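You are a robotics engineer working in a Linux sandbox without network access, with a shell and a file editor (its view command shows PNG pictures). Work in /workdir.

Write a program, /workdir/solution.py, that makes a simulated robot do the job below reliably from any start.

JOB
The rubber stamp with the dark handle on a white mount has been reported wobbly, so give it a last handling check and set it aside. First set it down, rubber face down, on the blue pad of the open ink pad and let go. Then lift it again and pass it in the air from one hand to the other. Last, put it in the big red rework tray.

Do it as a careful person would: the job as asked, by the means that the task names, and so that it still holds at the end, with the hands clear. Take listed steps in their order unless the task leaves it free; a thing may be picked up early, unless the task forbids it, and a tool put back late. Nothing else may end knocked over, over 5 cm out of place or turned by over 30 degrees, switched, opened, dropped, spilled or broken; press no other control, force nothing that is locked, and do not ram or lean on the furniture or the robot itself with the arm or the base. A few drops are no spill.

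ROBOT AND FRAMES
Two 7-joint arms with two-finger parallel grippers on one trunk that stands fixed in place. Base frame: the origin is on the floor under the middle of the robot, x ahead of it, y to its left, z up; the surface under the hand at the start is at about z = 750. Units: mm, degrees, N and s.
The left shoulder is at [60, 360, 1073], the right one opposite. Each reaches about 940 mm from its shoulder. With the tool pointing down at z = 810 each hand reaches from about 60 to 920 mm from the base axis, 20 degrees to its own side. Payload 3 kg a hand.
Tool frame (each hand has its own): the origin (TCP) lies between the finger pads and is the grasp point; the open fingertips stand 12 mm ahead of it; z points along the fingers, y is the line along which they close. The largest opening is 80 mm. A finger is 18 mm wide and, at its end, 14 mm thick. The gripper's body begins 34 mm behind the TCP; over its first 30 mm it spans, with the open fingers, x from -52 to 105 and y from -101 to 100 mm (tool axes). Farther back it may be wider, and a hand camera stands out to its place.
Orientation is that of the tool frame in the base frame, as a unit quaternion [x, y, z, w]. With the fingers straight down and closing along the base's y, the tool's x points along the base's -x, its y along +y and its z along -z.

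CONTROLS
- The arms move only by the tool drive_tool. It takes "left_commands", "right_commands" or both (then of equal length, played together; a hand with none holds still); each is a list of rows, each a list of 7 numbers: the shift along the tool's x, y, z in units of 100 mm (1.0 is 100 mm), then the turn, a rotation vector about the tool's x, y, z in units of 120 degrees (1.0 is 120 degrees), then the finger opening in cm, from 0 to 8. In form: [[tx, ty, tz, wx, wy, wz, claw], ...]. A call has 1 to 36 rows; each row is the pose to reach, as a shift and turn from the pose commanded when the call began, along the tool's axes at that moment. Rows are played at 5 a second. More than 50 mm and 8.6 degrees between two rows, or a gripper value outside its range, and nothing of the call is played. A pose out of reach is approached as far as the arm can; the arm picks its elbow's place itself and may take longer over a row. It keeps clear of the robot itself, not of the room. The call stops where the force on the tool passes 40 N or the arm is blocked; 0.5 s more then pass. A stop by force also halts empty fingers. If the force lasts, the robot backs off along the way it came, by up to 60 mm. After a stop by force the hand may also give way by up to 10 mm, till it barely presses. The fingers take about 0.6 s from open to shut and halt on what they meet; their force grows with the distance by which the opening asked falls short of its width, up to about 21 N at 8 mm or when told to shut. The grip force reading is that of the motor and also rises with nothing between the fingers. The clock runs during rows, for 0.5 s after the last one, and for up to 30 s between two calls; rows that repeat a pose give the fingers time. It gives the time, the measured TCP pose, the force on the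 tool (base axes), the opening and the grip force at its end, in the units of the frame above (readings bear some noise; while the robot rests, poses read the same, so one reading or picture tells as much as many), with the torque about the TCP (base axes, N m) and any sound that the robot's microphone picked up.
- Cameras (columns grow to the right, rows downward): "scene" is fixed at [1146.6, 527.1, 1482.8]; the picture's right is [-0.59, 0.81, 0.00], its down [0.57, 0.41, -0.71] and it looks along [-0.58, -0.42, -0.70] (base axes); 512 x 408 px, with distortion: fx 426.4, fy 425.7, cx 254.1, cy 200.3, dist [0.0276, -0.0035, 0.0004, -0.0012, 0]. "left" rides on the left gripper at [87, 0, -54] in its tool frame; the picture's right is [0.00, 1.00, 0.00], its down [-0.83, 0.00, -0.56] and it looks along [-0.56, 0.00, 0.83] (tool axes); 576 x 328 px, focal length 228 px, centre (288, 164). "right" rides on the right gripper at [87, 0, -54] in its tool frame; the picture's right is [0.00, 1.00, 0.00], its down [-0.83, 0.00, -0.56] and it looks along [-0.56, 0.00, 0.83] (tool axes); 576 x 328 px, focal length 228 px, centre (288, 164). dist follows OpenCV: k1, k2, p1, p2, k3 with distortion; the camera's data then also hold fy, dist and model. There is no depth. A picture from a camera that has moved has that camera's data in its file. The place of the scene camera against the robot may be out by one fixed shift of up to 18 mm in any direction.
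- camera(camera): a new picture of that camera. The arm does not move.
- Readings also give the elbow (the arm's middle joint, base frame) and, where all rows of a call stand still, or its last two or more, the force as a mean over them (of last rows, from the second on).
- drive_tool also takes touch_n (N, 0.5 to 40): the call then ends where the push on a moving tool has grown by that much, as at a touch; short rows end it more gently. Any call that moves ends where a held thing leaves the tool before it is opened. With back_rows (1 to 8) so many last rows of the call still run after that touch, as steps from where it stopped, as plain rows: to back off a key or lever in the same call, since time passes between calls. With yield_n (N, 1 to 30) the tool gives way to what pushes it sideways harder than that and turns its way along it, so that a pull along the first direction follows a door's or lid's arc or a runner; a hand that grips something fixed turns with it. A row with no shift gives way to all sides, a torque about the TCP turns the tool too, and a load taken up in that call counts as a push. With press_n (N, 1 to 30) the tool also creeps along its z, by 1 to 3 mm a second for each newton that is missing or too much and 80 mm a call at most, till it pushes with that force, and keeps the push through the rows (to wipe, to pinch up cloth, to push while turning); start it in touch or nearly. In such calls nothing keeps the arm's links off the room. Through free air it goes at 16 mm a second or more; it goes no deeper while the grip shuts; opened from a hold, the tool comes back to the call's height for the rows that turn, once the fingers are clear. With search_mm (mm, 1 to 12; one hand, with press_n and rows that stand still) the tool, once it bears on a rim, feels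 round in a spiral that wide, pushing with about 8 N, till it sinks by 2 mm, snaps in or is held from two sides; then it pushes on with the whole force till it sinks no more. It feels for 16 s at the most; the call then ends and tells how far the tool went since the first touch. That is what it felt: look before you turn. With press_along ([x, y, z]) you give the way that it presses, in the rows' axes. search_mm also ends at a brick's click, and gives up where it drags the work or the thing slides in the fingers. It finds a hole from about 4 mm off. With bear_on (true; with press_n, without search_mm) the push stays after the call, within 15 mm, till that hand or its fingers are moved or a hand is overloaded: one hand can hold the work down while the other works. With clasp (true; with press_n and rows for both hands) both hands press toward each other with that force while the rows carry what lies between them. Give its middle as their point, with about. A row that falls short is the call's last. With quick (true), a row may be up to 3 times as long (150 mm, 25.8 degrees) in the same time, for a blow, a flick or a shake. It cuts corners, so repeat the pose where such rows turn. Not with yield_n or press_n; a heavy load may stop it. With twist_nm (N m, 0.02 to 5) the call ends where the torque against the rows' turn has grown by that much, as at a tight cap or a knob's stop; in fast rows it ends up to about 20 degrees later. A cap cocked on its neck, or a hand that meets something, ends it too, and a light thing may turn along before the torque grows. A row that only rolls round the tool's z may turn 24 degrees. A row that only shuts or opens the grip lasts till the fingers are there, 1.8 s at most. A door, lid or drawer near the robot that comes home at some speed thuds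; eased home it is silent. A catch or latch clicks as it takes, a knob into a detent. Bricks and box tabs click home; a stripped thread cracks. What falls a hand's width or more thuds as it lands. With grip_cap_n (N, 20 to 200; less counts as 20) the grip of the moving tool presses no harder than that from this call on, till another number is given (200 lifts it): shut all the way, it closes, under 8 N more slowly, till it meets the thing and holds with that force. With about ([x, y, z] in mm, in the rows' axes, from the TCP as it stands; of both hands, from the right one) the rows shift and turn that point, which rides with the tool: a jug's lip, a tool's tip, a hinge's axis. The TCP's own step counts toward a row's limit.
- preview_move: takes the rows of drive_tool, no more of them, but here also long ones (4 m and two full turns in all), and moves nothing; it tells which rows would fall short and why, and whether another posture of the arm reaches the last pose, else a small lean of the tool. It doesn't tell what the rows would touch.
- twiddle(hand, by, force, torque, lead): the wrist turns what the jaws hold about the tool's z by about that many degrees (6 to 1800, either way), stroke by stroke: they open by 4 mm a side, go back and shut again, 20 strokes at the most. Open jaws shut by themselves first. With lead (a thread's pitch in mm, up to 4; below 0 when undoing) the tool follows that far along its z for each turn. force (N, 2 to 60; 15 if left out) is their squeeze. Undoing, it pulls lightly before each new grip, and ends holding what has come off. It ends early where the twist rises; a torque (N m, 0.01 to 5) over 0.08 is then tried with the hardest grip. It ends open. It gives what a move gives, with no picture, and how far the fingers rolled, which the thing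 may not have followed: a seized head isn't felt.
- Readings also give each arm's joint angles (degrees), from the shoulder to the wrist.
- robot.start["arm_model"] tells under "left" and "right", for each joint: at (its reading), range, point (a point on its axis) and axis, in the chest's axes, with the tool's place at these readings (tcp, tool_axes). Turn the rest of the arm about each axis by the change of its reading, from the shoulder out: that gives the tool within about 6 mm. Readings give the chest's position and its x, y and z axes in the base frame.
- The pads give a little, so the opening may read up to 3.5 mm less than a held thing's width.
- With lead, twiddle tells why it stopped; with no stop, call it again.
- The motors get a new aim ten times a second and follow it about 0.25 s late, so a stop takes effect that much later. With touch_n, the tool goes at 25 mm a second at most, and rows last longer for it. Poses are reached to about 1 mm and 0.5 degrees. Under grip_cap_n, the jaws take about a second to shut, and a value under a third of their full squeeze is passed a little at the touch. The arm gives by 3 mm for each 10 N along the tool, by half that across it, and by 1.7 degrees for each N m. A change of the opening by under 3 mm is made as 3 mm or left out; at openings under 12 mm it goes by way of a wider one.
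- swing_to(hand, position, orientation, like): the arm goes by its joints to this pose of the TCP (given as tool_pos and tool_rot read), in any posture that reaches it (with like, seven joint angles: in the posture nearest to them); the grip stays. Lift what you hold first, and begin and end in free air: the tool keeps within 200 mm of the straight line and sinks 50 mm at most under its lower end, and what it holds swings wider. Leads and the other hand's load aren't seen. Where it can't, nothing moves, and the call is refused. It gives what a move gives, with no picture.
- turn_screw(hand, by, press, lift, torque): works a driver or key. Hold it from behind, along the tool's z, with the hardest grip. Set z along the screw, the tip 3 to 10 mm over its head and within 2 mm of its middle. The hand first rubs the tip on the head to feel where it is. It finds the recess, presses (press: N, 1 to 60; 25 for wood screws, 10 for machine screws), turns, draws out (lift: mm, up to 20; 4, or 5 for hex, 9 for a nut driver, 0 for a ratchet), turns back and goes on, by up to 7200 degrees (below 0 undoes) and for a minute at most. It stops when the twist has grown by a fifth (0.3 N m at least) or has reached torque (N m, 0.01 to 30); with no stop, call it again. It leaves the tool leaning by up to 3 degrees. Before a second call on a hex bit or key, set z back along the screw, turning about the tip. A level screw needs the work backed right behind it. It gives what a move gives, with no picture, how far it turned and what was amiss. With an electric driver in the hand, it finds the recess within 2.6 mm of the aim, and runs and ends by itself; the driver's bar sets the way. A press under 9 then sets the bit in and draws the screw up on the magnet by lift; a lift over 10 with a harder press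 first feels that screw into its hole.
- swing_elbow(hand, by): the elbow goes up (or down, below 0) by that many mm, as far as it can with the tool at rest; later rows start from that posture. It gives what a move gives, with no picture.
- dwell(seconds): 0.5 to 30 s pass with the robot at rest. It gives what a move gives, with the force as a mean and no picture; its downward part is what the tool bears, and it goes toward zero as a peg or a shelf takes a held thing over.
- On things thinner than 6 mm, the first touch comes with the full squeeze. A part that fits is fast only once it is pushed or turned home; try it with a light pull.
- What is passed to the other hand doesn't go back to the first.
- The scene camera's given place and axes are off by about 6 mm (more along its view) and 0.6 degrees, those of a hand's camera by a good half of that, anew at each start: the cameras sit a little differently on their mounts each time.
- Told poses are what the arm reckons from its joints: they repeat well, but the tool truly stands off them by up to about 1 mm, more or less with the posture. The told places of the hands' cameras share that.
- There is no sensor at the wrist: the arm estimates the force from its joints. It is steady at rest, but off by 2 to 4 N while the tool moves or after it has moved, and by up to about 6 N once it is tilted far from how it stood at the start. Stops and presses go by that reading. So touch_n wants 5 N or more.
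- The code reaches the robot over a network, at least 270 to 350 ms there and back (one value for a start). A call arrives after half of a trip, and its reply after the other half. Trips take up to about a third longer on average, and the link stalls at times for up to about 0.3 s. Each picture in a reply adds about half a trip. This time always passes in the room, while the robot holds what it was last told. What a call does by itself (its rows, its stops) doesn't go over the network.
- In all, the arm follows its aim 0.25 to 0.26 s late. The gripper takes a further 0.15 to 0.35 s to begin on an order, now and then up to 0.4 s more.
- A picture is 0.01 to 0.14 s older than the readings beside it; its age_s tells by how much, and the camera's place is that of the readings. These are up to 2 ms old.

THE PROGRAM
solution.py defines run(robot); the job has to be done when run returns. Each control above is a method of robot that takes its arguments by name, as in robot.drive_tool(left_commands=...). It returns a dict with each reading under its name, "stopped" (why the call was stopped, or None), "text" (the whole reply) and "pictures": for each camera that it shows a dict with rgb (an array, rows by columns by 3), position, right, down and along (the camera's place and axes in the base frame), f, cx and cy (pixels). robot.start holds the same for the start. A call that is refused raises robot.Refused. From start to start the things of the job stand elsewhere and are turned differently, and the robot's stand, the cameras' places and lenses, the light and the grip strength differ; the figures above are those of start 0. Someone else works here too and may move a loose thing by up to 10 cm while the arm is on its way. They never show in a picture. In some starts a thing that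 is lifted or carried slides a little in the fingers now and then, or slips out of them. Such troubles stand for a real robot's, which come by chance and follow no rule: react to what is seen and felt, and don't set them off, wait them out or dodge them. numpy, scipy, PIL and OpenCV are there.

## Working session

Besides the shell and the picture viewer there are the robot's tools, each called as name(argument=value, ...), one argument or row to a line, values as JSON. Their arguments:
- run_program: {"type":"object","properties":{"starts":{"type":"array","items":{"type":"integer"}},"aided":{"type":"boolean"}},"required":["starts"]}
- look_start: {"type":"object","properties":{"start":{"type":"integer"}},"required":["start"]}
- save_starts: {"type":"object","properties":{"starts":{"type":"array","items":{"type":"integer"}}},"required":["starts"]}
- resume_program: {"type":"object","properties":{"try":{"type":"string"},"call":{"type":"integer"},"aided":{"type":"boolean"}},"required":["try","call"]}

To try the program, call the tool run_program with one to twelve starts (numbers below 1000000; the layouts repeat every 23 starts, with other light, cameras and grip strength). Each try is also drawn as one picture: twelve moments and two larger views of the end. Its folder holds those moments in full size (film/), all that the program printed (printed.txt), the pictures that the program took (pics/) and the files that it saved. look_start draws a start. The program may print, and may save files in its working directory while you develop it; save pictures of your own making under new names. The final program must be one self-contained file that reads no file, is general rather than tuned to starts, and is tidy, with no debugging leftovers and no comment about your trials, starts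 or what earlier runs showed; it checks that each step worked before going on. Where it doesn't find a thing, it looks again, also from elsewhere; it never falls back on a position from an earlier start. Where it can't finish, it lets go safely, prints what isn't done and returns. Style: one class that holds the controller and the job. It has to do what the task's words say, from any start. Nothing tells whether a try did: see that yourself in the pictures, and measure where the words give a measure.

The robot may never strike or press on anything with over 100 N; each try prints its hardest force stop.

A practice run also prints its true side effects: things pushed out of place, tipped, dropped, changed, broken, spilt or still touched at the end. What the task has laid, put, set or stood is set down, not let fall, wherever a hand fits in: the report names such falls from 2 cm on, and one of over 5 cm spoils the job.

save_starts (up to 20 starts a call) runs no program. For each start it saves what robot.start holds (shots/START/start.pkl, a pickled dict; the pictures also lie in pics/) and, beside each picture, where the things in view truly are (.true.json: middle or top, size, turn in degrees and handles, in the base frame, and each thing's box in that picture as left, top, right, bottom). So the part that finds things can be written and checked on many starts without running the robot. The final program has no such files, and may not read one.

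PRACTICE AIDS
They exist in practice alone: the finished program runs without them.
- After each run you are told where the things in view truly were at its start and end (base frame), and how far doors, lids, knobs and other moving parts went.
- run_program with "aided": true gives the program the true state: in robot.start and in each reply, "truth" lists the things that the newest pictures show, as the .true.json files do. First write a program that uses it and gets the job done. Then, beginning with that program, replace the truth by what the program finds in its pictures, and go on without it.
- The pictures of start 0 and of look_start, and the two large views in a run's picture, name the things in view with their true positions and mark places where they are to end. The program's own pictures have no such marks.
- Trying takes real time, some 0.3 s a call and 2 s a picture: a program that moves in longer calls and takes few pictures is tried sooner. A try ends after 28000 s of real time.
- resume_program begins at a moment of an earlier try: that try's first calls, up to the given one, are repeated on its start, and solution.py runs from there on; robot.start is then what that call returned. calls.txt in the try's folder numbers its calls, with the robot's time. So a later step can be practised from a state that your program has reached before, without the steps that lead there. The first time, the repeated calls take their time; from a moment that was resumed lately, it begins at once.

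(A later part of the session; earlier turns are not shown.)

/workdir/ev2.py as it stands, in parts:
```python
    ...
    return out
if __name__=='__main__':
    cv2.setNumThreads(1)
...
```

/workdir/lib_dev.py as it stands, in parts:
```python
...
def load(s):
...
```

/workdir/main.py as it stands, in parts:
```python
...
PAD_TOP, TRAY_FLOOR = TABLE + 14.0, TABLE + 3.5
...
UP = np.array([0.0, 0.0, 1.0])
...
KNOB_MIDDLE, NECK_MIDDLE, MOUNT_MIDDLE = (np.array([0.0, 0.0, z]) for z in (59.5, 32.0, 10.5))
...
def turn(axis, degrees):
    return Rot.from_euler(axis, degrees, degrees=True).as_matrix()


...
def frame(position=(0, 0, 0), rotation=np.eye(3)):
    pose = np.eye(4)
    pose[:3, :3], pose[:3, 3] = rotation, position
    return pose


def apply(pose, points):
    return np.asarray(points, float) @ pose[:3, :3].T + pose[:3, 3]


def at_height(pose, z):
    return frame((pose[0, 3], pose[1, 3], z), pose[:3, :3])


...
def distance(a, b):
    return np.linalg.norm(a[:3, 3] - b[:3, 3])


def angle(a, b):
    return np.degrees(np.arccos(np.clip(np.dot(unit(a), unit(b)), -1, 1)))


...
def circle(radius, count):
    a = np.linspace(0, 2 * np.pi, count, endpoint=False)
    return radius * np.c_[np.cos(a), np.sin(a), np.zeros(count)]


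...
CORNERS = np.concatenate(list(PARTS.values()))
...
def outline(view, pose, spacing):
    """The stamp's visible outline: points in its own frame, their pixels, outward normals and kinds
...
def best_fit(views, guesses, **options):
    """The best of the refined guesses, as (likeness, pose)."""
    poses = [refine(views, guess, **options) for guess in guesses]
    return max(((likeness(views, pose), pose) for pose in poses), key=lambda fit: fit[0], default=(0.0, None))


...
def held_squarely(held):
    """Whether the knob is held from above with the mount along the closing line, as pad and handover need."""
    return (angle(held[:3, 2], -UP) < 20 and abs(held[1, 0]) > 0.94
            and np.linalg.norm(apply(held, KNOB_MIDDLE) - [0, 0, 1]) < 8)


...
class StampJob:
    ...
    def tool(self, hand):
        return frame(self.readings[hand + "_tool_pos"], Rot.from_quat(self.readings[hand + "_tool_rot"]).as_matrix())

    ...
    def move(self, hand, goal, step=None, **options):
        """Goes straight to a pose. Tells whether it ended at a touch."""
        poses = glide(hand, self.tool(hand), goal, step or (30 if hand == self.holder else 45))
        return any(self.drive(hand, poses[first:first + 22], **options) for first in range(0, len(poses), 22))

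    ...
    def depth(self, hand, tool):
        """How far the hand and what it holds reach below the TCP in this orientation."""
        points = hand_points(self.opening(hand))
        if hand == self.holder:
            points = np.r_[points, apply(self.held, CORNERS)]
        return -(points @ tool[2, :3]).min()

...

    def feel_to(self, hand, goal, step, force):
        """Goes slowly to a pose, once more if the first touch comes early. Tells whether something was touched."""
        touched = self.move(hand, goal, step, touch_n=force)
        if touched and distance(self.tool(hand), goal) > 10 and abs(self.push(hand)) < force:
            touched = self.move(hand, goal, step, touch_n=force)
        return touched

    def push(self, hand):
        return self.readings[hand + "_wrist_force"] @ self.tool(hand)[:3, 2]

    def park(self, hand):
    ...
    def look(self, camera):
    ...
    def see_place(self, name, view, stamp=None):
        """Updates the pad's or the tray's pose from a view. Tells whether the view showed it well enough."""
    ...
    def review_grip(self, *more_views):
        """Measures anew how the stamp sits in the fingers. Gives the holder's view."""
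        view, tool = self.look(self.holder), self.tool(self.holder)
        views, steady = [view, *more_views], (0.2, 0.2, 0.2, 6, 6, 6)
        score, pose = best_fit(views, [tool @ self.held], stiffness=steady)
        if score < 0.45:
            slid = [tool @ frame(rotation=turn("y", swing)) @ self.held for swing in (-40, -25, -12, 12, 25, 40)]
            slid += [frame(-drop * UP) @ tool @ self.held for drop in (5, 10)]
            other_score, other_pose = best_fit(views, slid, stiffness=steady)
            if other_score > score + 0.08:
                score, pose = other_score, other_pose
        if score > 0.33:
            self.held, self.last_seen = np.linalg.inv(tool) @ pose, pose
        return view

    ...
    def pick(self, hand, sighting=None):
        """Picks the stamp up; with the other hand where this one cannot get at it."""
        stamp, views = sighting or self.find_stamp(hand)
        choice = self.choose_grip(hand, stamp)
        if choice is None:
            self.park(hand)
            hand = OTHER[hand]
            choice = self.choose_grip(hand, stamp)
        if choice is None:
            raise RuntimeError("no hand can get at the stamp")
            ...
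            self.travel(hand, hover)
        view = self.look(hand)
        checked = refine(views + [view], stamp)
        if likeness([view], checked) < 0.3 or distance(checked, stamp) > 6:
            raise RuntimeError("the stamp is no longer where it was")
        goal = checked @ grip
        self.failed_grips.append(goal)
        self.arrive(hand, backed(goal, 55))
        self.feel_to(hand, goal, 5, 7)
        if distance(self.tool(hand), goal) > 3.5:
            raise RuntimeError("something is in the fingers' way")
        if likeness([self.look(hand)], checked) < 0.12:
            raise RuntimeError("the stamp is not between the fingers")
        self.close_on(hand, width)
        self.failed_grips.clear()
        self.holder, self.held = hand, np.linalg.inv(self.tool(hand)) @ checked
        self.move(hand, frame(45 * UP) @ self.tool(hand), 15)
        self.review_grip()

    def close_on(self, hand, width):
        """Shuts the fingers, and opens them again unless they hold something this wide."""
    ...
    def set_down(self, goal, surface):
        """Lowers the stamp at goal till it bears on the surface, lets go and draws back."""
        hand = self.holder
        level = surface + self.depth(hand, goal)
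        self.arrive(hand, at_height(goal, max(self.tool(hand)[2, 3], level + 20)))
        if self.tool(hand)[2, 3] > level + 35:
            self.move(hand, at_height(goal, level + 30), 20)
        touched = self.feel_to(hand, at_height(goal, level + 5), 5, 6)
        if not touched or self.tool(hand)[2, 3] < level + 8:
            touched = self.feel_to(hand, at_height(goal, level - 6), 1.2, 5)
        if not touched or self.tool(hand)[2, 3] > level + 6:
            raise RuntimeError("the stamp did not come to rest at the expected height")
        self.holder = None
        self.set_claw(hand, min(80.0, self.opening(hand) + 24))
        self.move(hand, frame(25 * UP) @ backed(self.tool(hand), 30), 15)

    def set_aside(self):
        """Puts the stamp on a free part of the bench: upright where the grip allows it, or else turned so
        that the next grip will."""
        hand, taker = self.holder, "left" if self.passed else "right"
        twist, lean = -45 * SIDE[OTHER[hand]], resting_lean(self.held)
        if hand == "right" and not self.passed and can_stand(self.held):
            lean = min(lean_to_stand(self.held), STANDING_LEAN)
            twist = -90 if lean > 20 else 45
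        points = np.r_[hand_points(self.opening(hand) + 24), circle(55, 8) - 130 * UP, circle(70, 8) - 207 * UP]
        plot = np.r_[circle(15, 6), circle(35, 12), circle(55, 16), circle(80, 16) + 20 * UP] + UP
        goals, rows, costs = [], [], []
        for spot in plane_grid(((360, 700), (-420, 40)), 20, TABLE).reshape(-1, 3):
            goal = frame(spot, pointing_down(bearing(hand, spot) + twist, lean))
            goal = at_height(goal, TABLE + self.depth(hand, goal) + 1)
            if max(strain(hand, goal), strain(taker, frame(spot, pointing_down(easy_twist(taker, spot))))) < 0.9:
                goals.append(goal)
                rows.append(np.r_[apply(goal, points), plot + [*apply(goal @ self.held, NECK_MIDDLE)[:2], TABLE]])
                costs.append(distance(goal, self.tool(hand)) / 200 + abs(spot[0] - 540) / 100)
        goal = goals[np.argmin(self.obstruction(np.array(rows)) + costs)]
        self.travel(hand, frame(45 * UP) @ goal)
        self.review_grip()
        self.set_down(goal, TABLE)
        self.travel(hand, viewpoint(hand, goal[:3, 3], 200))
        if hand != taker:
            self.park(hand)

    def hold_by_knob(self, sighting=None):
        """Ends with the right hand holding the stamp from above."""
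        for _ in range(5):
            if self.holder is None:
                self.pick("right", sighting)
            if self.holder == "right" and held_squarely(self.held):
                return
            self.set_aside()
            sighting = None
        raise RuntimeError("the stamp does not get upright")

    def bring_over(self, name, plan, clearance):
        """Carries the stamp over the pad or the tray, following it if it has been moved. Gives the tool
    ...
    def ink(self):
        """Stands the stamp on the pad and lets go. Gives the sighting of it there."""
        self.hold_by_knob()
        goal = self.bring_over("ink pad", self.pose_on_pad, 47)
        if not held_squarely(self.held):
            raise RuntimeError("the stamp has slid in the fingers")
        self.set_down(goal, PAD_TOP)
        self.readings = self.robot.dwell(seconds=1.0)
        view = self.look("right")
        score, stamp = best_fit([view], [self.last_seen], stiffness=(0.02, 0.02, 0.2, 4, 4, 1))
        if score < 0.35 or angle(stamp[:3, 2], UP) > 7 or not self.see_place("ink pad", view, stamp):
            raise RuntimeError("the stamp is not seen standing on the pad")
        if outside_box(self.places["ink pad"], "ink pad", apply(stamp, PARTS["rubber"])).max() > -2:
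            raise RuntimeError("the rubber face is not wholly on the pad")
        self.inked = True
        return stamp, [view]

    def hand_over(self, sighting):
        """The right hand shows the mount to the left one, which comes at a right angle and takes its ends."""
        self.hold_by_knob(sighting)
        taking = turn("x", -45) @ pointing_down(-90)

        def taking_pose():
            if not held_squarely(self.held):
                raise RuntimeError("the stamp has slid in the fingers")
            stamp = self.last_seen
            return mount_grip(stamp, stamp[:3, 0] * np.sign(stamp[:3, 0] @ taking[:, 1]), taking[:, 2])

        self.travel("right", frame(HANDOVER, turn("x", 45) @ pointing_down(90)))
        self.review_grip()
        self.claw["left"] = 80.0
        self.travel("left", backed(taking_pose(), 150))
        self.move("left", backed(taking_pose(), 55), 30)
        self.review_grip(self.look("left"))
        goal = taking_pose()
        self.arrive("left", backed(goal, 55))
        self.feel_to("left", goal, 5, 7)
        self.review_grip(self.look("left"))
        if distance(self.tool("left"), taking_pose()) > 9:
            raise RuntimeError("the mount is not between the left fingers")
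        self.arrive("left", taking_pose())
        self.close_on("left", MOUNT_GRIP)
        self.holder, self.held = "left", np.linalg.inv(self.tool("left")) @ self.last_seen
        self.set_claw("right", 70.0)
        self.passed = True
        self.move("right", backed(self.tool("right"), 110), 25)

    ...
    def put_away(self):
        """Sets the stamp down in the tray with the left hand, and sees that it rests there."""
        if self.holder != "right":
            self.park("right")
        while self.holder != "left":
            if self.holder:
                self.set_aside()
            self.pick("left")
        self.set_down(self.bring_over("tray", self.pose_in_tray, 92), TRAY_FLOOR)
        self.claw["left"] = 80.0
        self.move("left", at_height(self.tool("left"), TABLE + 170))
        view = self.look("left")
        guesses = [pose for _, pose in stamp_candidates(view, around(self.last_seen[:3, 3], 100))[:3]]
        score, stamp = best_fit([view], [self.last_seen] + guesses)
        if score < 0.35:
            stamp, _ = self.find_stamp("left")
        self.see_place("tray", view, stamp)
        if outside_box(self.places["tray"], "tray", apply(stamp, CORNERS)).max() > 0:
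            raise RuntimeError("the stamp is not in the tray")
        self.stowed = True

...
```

```bash
cd /workdir && cat hook.py; cat runs/007_start1/trace.txt | cut -c1-200; ls runs/007_start0; cat runs/007_start0/printed.txt
```

```text
# ======== practice hook
import pickle, functools, io, sys
_log = []
_out = open("trace.txt", "w")
def _p(*a): print(*a, file=_out); _out.flush()
np.set_printoptions(suppress=True, precision=1, linewidth=200)
def _wrap(name):
    f = getattr(StampJob, name)
    @functools.wraps(f)
    def g(self, *a, **k):
        _p(f"{self.readings['time_s']:6.1f} > {name}", *[x for x in a if isinstance(x, (str, float, int))])
        return f(self, *a, **k)
    setattr(StampJob, name, g)
for _n in "find_place examine find_stamp pick set_down set_aside bring_over ink hand_over put_away draw_back let_go".split(): _wrap(_n)
_drive = StampJob.drive
def drive(self, hand, poses, **o):
    try: return _drive(self, hand, poses, **o)
    finally:
        r = self.readings
        _p(f"{r['time_s']:6.1f}     {hand[0]} n={len(poses)} at", np.array(r[hand+'_tool_pos']), 'err', round(distance(self.tool(hand), poses[-1]), 1), 'w', r[hand+'_grip_width'], 'F', r[hand+'_wrist_force'], 'q', np.round(r[hand+'_joint angles']).astype(int), o or '', (r['stopped'] or '')[:60])
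StampJob.drive = drive
_review = StampJob.review_grip
def review(self, *m):
    v = _review(self, *m); h = self.held
    _p("         held: knob", apply(h, KNOB_MIDDLE), 'axis', np.degrees(np.arcsin(h[:2, 2])), 'x', h[:3, 0].round(2).tolist(), 'like', round(likeness([v, *m], self.tool(self.holder) @ h), 2), _err(self))
    return v
StampJob.review_grip = review
def _err(self):
    t = _truth.get('stamp')
    if not t or self.last_seen is None: return ''
    return 'TRUE-err', (apply(self.last_seen, (0, 0, 37)) - t['centre']).round(1).tolist(), round(angle(self.last_seen[:3, 2], UP) - t['tilt'], 1), 'tilt', t['tilt']
_see = StampJob.see_place
def see(self, name, view, stamp=None):
    v = without(view, [apply(stamp, c) for c in PARTS.values()]) if stamp is not None else view
    o, s, p = fit_box(v, name, self.places[name])
    _p("         see", name, round(o, 2), round(s, 2), None if p is None else (p[:2, 3].round().tolist(), round(heading(p))))
    return _see(self, name, view, stamp)
StampJob.see_place = see
_choose = StampJob.choose_grip
def choose(self, hand, stamp):
    c = _choose(self, hand, stamp)
    _p("         stamp", stamp[:3, 3], 'tilt', round(angle(stamp[:3, 2], UP)), _err(self), 'grip', c and (c[1], round(lean_to_stand(np.linalg.inv(c[0]) @ stamp)), round(strain(hand, c[0]), 2), round(self.obstruction(apply(c[0], hand_points(c[2]))[None])[0], 1)))
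    return c
StampJob.choose_grip = choose
_look = StampJob.look
def look(self, cam):
    v = _look(self, cam)
    _log.append({k: v[k] for k in v if k in ('rgb', 'position', 'right', 'down', 'along', 'f', 'cx', 'cy', 'fy', 'dist')} | dict(clear=v['clear'] > .5, t=self.readings['time_s'], cam=cam, last=self.last_seen, places=dict(self.places), truth=_truth.get('stamp')))
    return v
StampJob.look = look
_attempt = StampJob.attempt
_truth = {}
def run(robot):
    cam = robot.camera
    def camera(**k):
        o = cam(**k)
        t = [t for t in o.get('truth', []) if t['name'] == 'rubber stamp']
        _truth['stamp'] = t[0] if t else None
        return o
    robot.camera = camera
    job = StampJob(robot)
    try:
        if 'scenario' in globals(): scenario(job)
        job.run()
    finally: pickle.dump(_log, open('log.pkl', 'wb'))
   2.1     r n=6 at [ 450.  -399.7 1079.8] err 0.4 w 79.9 F [1.9, 0.9, 0.5] q [ -1 -28  -4 146  -2  62  -4]  
   2.1 > find_place tray left
   4.7     l n=5 at [ 504.7  308.9 1071.1] err 1.2 w 79.9 F [-1.9, -1.3, 1.6] q [  3  -2   4 118   0  88   0]  
         see tray 0.97 0.92 ([504.0, 323.0], 170)
   7.4     l n=5 at [ 449.8  399.9 1078.7] err 1.3 w 79.9 F [-0.5, 0.0, 0.8] q [ -3 -28  -3 146  -1  62  -5]  
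   7.4 > ink
   7.4 > pick right
   7.4 > find_stamp right
   9.4     r n=6 at [ 519.3 -211.2 1069.5] err 1.5 w 79.9 F [0.5, -1.2, 1.2] q [  9   4   9 111   0  89   0]  
         see ink pad 0.96 1.0 ([462.0, -12.0], 97)
   9.4 > examine right
  13.2     r n=9 at [ 621.9 -243.5  899.7] err 0.4 w 79.9 F [-0.1, 1.8, 1.7] q [  8  18   4 122  -1  40  31]  
  16.9     r n=10 at [ 621.9 -242.6  900.1] err 0.3 w 79.9 F [1.7, 0.3, 1.5] q [ -1  18  13 122  -7  41 -36]  
         stamp [ 621.9 -242.7  749.4] tilt 0 ('TRUE-err', [0.0, -0.6, -0.6], np.float64(0.2), 'tilt', 0) grip (25.5, 0, np.float64(0.33), np.float64(0.1))
  20.1     r n=7 at [ 622.1 -241.8  863.1] err 0.8 w 59.9 F [1.2, 1.3, 2.3] q [ -8  24  20 122 -14  36 -81]  
  23.7     r n=11 at [ 622.3 -243.   807.8] err 0.6 w 59.9 F [0.2, 1.3, 2.2] q [ -6  31  17 121 -17  31 -78] {'touch_n': 7} 
  26.1     r n=2 at [ 622.1 -242.9  808.2] err 0.5 w 25.0 F [0.0, 1.3, 1.8] q [ -6  31  17 121 -17  31 -78]  
  27.5     r n=3 at [ 622.  -243.1  852.4] err 0.8 w 25.0 F [0.4, 1.9, 0.2] q [ -8  25  20 122 -14  36 -80]  
         held: knob [-2.8 -0.  -0.4] axis [-1.8 -0. ] x [0.01, 1.0, -0.0] like 0.63 ('TRUE-err', [-0.5, 1.8, -1.7], np.float64(2.1), 'tilt', 0)
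  27.5 > bring_over ink pad 47
  31.8     r n=14 at [459.3 -12.6 858.1] err 2.1 w 25.0 F [2.3, 0.7, 1.5] q [ 30  17  10 133  -8  29  40]  
         held: knob [-3.2 -0.2 -0.2] axis [-2.2  0.3] x [0.0, 1.0, 0.01] like 0.59 ('TRUE-err', [2.4, -0.4, -1.1], np.float64(-1.7), 'tilt', 2)
         see ink pad 0.99 0.68 ([463.0, -11.0], 98)
  31.8 > set_down 764.0
  34.6     r n=6 at [459.6 -11.7 827.7] err 0.6 w 25.0 F [0.3, 0.3, 1.5] q [ 31  21   9 132 -10  25  42] {'touch_n': 6} 
  37.0     r n=9 at [460.  -11.5 822.4] err 5.2 w 25.0 F [1.6, 1.1, 1.9] q [ 31  22   9 132 -10  24  42] {'touch_n': 5} stopped in row 8 (right hand): the force on the tool changed
  38.6     r n=2 at [460.  -11.5 822.3] err 0.1 w 49.1 F [1.8, 1.2, 1.7] q [ 31  22   9 132 -10  24  42]  
  40.5     r n=4 at [459.1 -11.3 877.2] err 0.7 w 49.1 F [1.6, 0.3, 0.3] q [ 30  14  11 133  -7  31  39]  
         see ink pad 0.99 0.63 ([463.0, -11.0], 97)
  42.3 > hand_over
  42.3 > pick right
         stamp [462.1 -11.2 763.3] tilt 0 ('TRUE-err', [1.0, -0.3, -0.8], np.float64(0.4), 'tilt', 0) grip (25.5, 0, np.float64(0.56), np.float64(0.0))
  45.2     r n=1 at [462.5 -11.  877. ] err 0.2 w 60.1 F [1.6, 0.2, -0.1] q [ 29  16  12 131  -5  34  37]  
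  48.5     r n=12 at [462.  -11.7 822. ] err 0.7 w 60.1 F [0.0, 1.9, 2.8] q [ 30  23  10 130  -8  28  39] {'touch_n': 7} 
  51.0     r n=2 at [462.1 -11.5 822.2] err 0.3 w 25.0 F [0.3, 1.4, 6.5] q [ 30  23  10 130  -8  28  39]  
  52.5     r n=3 at [461.7 -11.9 866.1] err 1.2 w 25.0 F [1.2, 0.3, 0.6] q [ 29  17  12 131  -6  33  37]  
         held: knob [-2.7 -0.2 -0.6] axis [-1.8 -0.4] x [-0.01, 1.0, -0.01] like 0.61 ('TRUE-err', [1.5, -0.7, -0.8], np.float64(2.3), 'tilt', 0)
  57.3     r n=17 at [560.3 -59.2 917. ] err 2.2 w 25.0 F [-0.7, 0.1, 0.2] q [ -34   31   61  130   42   23 -108]  
         held: knob [-1.3  0.1 -0.6] axis [-0.6 -0.8] x [0.0, 1.0, -0.01] like 0.52 ('TRUE-err', [-1.0, 1.0, 0.3], np.float64(-0.7), 'tilt', 45)
  62.3     l n=18 at [559.6  83.9 991.5] err 0.4 w 79.9 F [-2.2, -0.4, 1.8] q [  27    7   -6  128   64   48 -116]  
  64.0     l n=4 at [559.8  16.4 923.4] err 0.4 w 79.9 F [-2.3, -0.2, 2.3] q [  30   18   -2  123   74   40 -121]  
         held: knob [ 1.1 -0.1 -1.8] axis [ 1.9 -0.5] x [-0.01, 1.0, -0.01] like 0.49 ('TRUE-err', [-0.5, -0.9, -0.4], np.float64(1.7), 'tilt', 45)
  68.3     l n=11 at [560.1 -23.1 885.5] err 0.5 w 79.9 F [-3.1, -0.2, 2.3] q [  31   25    1  118   78   38 -123] {'touch_n': 7} 
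         held: knob [ 0.5  0.3 -3.5] axis [-0.4  0.6] x [-0.02, 1.0, 0.01] like 0.45 ('TRUE-err', [-0.5, -2.3, 0.6], np.float64(-0.6), 'tilt', 45)
  70.7     l n=1 at [560.8 -26.3 885.7] err 0.7 w 79.9 F [-3.0, 0.3, 2.1] q [  31   26    1  117   77   38 -123]  
  73.2     l n=2 at [560.8 -26.4 885.8] err 0.1 w 57.8 F [-3.1, 0.2, 2.1] q [  31   26    1  117   77   38 -123]  
  75.2     r n=2 at [560.6 -59.2 916.5] err 0.1 w 70.4 F [-1.2, -0.2, 0.6] q [ -34   31   61  130   42   23 -108]  
  77.1     r n=5 at [ 559.8 -137.   994.1] err 0.7 w 70.4 F [-0.5, 1.5, -0.1] q [ -58   13   74  132   49   42 -112]  
  77.1 > put_away
  81.5     r n=18 at [ 450.3 -400.  1079.6] err 0.5 w 79.9 F [1.9, 1.6, 1.3] q [-71 -52  54 142  41  78 -40]  
  81.5 > bring_over tray 92
  84.9     l n=12 at [504.8 323.4 886.7] err 0.9 w 57.8 F [-0.8, -2.0, 1.7] q [ 27   3 -22 148   1  30 -96]  
  86.0     l n=1 at [504.1 323.6 858.4] err 0.6 w 57.8 F [-1.0, -0.8, 1.3] q [  33    8  -27  148    6   25 -100]  
         held: knob [-49.    1.    1.7] axis [-88.8   0.9] x [-0.02, -1.0, 0.01] like 0.42 ('TRUE-err', [-0.0, -2.6, -1.0], np.float64(-1.1), 'tilt', 91)
         see tray 1.01 0.39 ([504.0, 320.0], 170)
  86.0 > set_down 753.5
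  88.2     l n=1 at [503.2 320.  857.7] err 0.9 w 57.8 F [-1.3, -1.1, 2.0] q [ 33   8 -26 148   7  26 -99]  
  89.7     l n=3 at [503.9 321.2 799.3] err 0.9 w 57.8 F [-1.7, -1.2, 4.1] q [  28   18  -19  146   18   17 -107]  
  91.6     l n=5 at [503.3 319.8 775. ] err 0.9 w 57.8 F [0.0, -1.0, 3.0] q [  25   22  -16  145   20   14 -109] {'touch_n': 6} 
  94.3     l n=10 at [504.2 320.2 768.6] err 5.2 w 57.8 F [-1.7, -1.0, 2.4] q [  23   23  -13  145   22   13 -111] {'touch_n': 5} stopped in row 9 (left hand): the force on the tool changed 
  96.0     l n=2 at [504.2 320.2 768.6] err 0.0 w 79.7 F [-1.6, -1.0, 2.1] q [  23   23  -13  145   22   13 -111]  
  97.7     l n=4 at [503.3 319.5 823.3] err 1.0 w 79.7 F [0.6, -1.9, 1.0] q [  29   14  -21  147   12   20 -103]  
  99.2     l n=3 at [503.1 319.9 919.9] err 0.5 w 79.7 F [-0.6, -1.9, 1.0] q [ 31  -3 -26 147  -4  35 -92]  
         see tray 1.01 0.57 ([503.0, 321.0], 170)
calls.txt
film
film.png
log.pkl
pics
printed.txt
solution.py
trace.txt
Mishap: the stamp has slid in the fingers.
Done: the stamp was inked, passed from hand to hand and laid in the rework tray.
```

```bash
cd /workdir && cat > shw.py <<'EOF'
import sys, pickle, numpy as np, cv2
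from PIL import Image
import main as M
def draw(v, scale=1):
    im = np.ascontiguousarray(v['rgb']).copy()
    if v.get('last') is not None:
        try:
            _, px, _, _ = M.outline(v, v['last'], 3.0)
            for p in px: cv2.circle(im, (int(round(p[0])), int(round(p[1]))), 0, (255, 255, 0), -1)
        except Exception as e: pass
    cv2.putText(im, f"{v['cam']} {v['t']:.0f}", (4, 14), 0, 0.5, (255, 0, 255), 1)
    out = np.zeros((328, 576, 3), np.uint8); h, w = im.shape[:2]
    if h != 328: im = cv2.resize(im, (int(w*328/h), 328))
    out[:, :im.shape[1]] = im
    return out
if __name__ == '__main__':
    log = pickle.load(open(f'runs/{sys.argv[1]}/log.pkl', 'rb'))
    t0, t1 = float(sys.argv[2]), float(sys.argv[3])
    ims = [draw(v) for v in log if t0 <= v['t'] <= t1][:12]
    cols = 3 if len(ims) > 4 else 2
    while len(ims) % cols: ims.append(np.zeros_like(ims[0]))
    Image.fromarray(np.vstack([np.hstack(ims[i:i+cols]) for i in range(0, len(ims), cols)])).save('view.png')
EOF
python3 shw.py 007_start0 165 230
```

```text
(no output)
```

View /workdir/view.png

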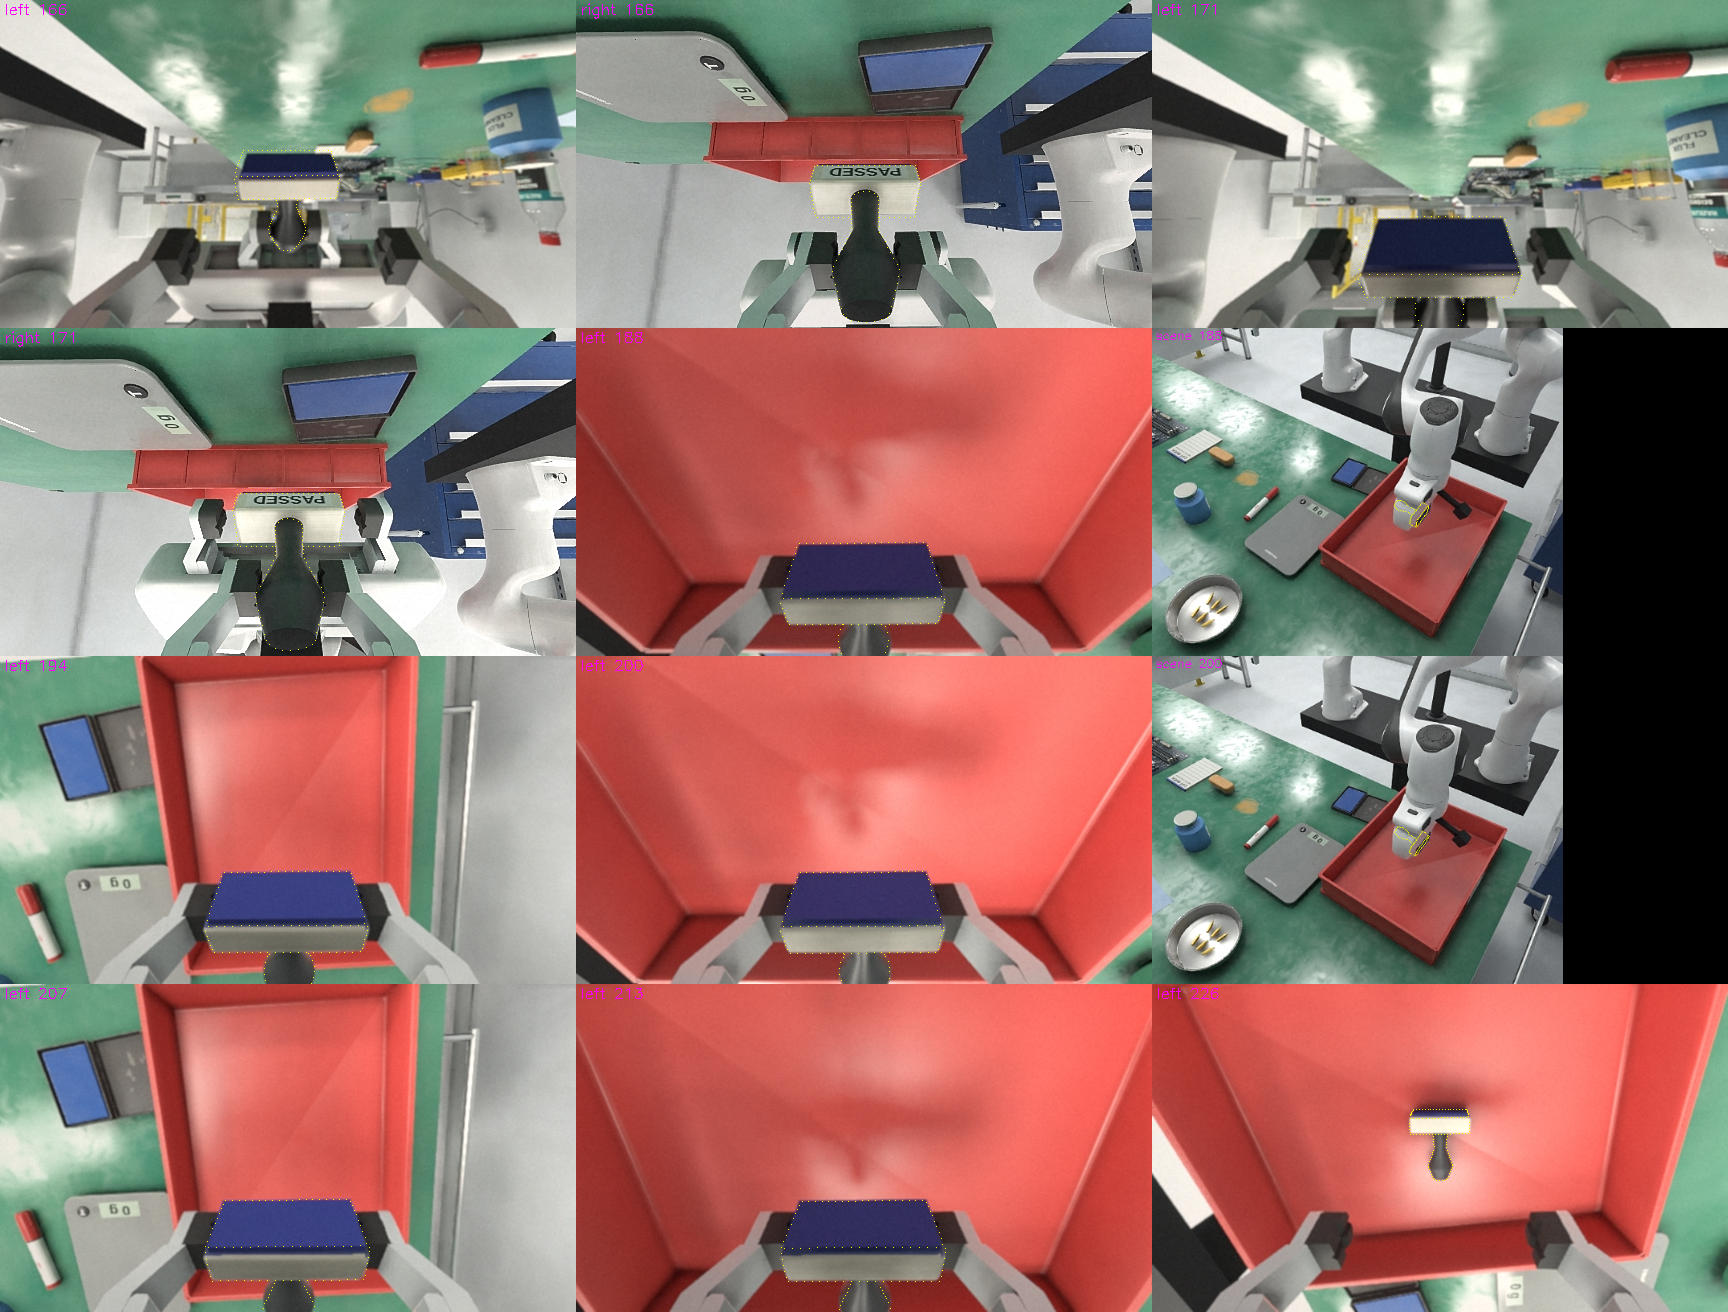

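```bash
cd /workdir && cp main.py main_v1.py && python3 - <<'EOF'
s = open('main.py').read()
def rep(a, b, n=1):
    global s
    assert s.count(a) == n, (a, s.count(a))
    s = s.replace(a, b)

rep('''    return (angle(held[:3, 2], -UP) < 20 and abs(held[1, 0]) > 0.94
            and np.linalg.norm(apply(held, KNOB_MIDDLE) - [0, 0, 1]) < 8)
''', '''    return angle(held[:3, 2], -UP) < 22 and abs(held[1, 0]) > 0.94


def held_firmly(held):
    """Whether the thick part of the knob is between the finger pads."""
    return np.linalg.norm(apply(held, KNOB_MIDDLE)) < 7
''')

rep('''    def feel_to(self, hand, goal, step, force):
        """Goes slowly to a pose, once more if the first touch comes early. Tells whether something was touched."""
        touched = self.move(hand, goal, step, touch_n=force)
        if touched and distance(self.tool(hand), goal) > 10 and abs(self.push(hand)) < force:
            touched = self.move(hand, goal, step, touch_n=force)
        return touched

    def push(self, hand):
        return self.readings[hand + "_wrist_force"] @ self.tool(hand)[:3, 2]
''', '''    def feel_to(self, hand, goal, step, force, slack):
        """Goes slowly to a pose. A touch more than slack short of it counts only if it comes again at the
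        same place. Tells whether it ended at a touch."""
        for _ in range(4):
            start = self.tool(hand)
            if not self.move(hand, goal, step, touch_n=force):
                return False
            if distance(self.tool(hand), goal) < slack or distance(self.tool(hand), start) < 2.5:
                break
        return True
''')

rep('''        view, tool = self.look(self.holder), self.tool(self.holder)
        views, steady = [view, *more_views], (0.2, 0.2, 0.2, 6, 6, 6)
        score, pose = best_fit(views, [tool @ self.held], stiffness=steady)
        if score < 0.45:
            slid = [tool @ frame(rotation=turn("y", swing)) @ self.held for swing in (-40, -25, -12, 12, 25, 40)]
            slid += [frame(-drop * UP) @ tool @ self.held for drop in (5, 10)]
            other_score, other_pose = best_fit(views, slid, stiffness=steady)
            if other_score > score + 0.08:
                score, pose = other_score, other_pose
        if score > 0.33:
''', '''        view, tool = self.look(self.holder), self.tool(self.holder)
        views, steady, expected = [view, *more_views], (0.2, 0.2, 0.2, 6, 6, 6), tool @ self.held
        score, pose = best_fit(views, [expected], stiffness=steady)
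        if score < 0.45:
            slid = [tool @ frame(rotation=turn("y", swing)) @ self.held for swing in (-40, -25, -12, 12, 25, 40)]
            slid += [frame(-drop * UP) @ expected for drop in (5, 10, 15)]
            other_score, other_pose = best_fit(views, slid, stiffness=steady)
            if other_score > score + 0.12:
                score, pose = other_score, other_pose
        if score > 0.33 and np.linalg.norm(apply(pose, CORNERS) - apply(expected, CORNERS), axis=1).max() > 4.5:
''')

rep('''        """Picks the stamp up; with the other hand where this one cannot get at it."""''',
    '''        """Picks the stamp up; with the other hand where this one cannot get at it. Gives where it was."""''')
rep('''        self.feel_to(hand, goal, 5, 7)
        if distance(self.tool(hand), goal) > 3.5:''', '''        self.feel_to(hand, goal, 5, 7, 3.5)
        if distance(self.tool(hand), goal) > 3.5:''')
rep('''        self.move(hand, frame(45 * UP) @ self.tool(hand), 15)
        self.review_grip()
''', '''        self.move(hand, frame(45 * UP) @ self.tool(hand), 15)
        self.review_grip()
        return checked
''')
rep('''        touched = self.feel_to(hand, at_height(goal, level + 5), 5, 6)
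        if not touched or self.tool(hand)[2, 3] < level + 8:
            touched = self.feel_to(hand, at_height(goal, level - 6), 1.2, 5)
        if not touched or self.tool(hand)[2, 3] > level + 6:
            raise RuntimeError("the stamp did not come to rest at the expected height")
''', '''        self.move(hand, at_height(goal, level + 5), 5, touch_n=6)
        if not self.feel_to(hand, at_height(goal, level - 8), 1.2, 5, 11):
            raise RuntimeError("the stamp met nothing to rest on")
        if self.tool(hand)[2, 3] > level + 6:
            self.review_grip()
            if self.tool(hand)[2, 3] > surface + self.depth(hand, goal) + 6:
                raise RuntimeError("something is in the stamp's way")
''')
rep('''    def set_aside(self):
''', '''    def stand(self, goal, surface):
        """Sets the stamp down upright with the right hand. Gives the sighting of it standing there."""
        self.set_down(goal, surface)
        self.readings = self.robot.dwell(seconds=1.0)
        view = self.look("right")
        score, stamp = best_fit([view], [self.last_seen], stiffness=(0.02, 0.02, 0.2, 4, 4, 1))
        if score < 0.35 or angle(stamp[:3, 2], UP) > 7:
            raise RuntimeError("the stamp is not seen standing")
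        return stamp, [view]

    def set_aside(self):
''')
rep('''        for _ in range(5):
            if self.holder is None:
                self.pick("right", sighting)
            if self.holder == "right" and held_squarely(self.held):
                return
            self.set_aside()
            sighting = None
''', '''        for _ in range(6):
            origin = None if self.holder else self.pick("right", sighting)
            if self.holder != "right" or not held_squarely(self.held):
                self.set_aside()
                sighting = None
            elif origin is not None and not held_firmly(self.held):
                sighting = self.stand(origin @ np.linalg.inv(self.held), origin[2, 3])
            else:
                return
''')
rep('''        self.set_down(goal, PAD_TOP)
        self.readings = self.robot.dwell(seconds=1.0)
        view = self.look("right")
        score, stamp = best_fit([view], [self.last_seen], stiffness=(0.02, 0.02, 0.2, 4, 4, 1))
        if score < 0.35 or angle(stamp[:3, 2], UP) > 7 or not self.see_place("ink pad", view, stamp):
            raise RuntimeError("the stamp is not seen standing on the pad")
''', '''        stamp, views = self.stand(goal, PAD_TOP)
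        if not self.see_place("ink pad", views[0], stamp):
            raise RuntimeError("the pad is not seen under the stamp")
''')
rep('''        return stamp, [view]

    def hand_over''', '''        return stamp, views

    def hand_over''')
rep('''        self.feel_to("left", goal, 5, 7)
        self.review_grip(self.look("left"))
        if distance(self.tool("left"), taking_pose()) > 9:''', '''        self.feel_to("left", goal, 5, 7, 3.5)
        self.review_grip()
        if distance(self.tool("left"), taking_pose()) > 18:''')
rep('''self.bring_over("tray", self.pose_in_tray, 92)''', '''self.bring_over("tray", self.pose_in_tray, 150)''')
open('main.py', 'w').write(s)
EOF
cat > summ.py <<'EOF'
import sys, glob, re
for d in sorted(glob.glob(f'runs/{sys.argv[1]}_*'), key=lambda d: int(d.split('start')[1].split('_')[0])):
    t = open(d + '/trace.txt').read().splitlines()
    steps = [l.split('> ')[1].split()[0] for l in t if ' > ' in l]
    end = [l for l in t if re.match(r'\s*\d+\.\d ', l)][-1].split()[0]
    print(d[5:], end + 's', {k: steps.count(k) for k in ('pick', 'find_stamp', 'examine', 'find_place', 'set_aside', 'set_down', 'draw_back')})
    if len(sys.argv) > 2:
        for l in t:
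            if 'held:' in l: print('     ', re.sub(r'np.float64|\s+', ' ', l)[:150])
EOF
cat main.py hook.py > solution.py
```

```text
(no output)
```

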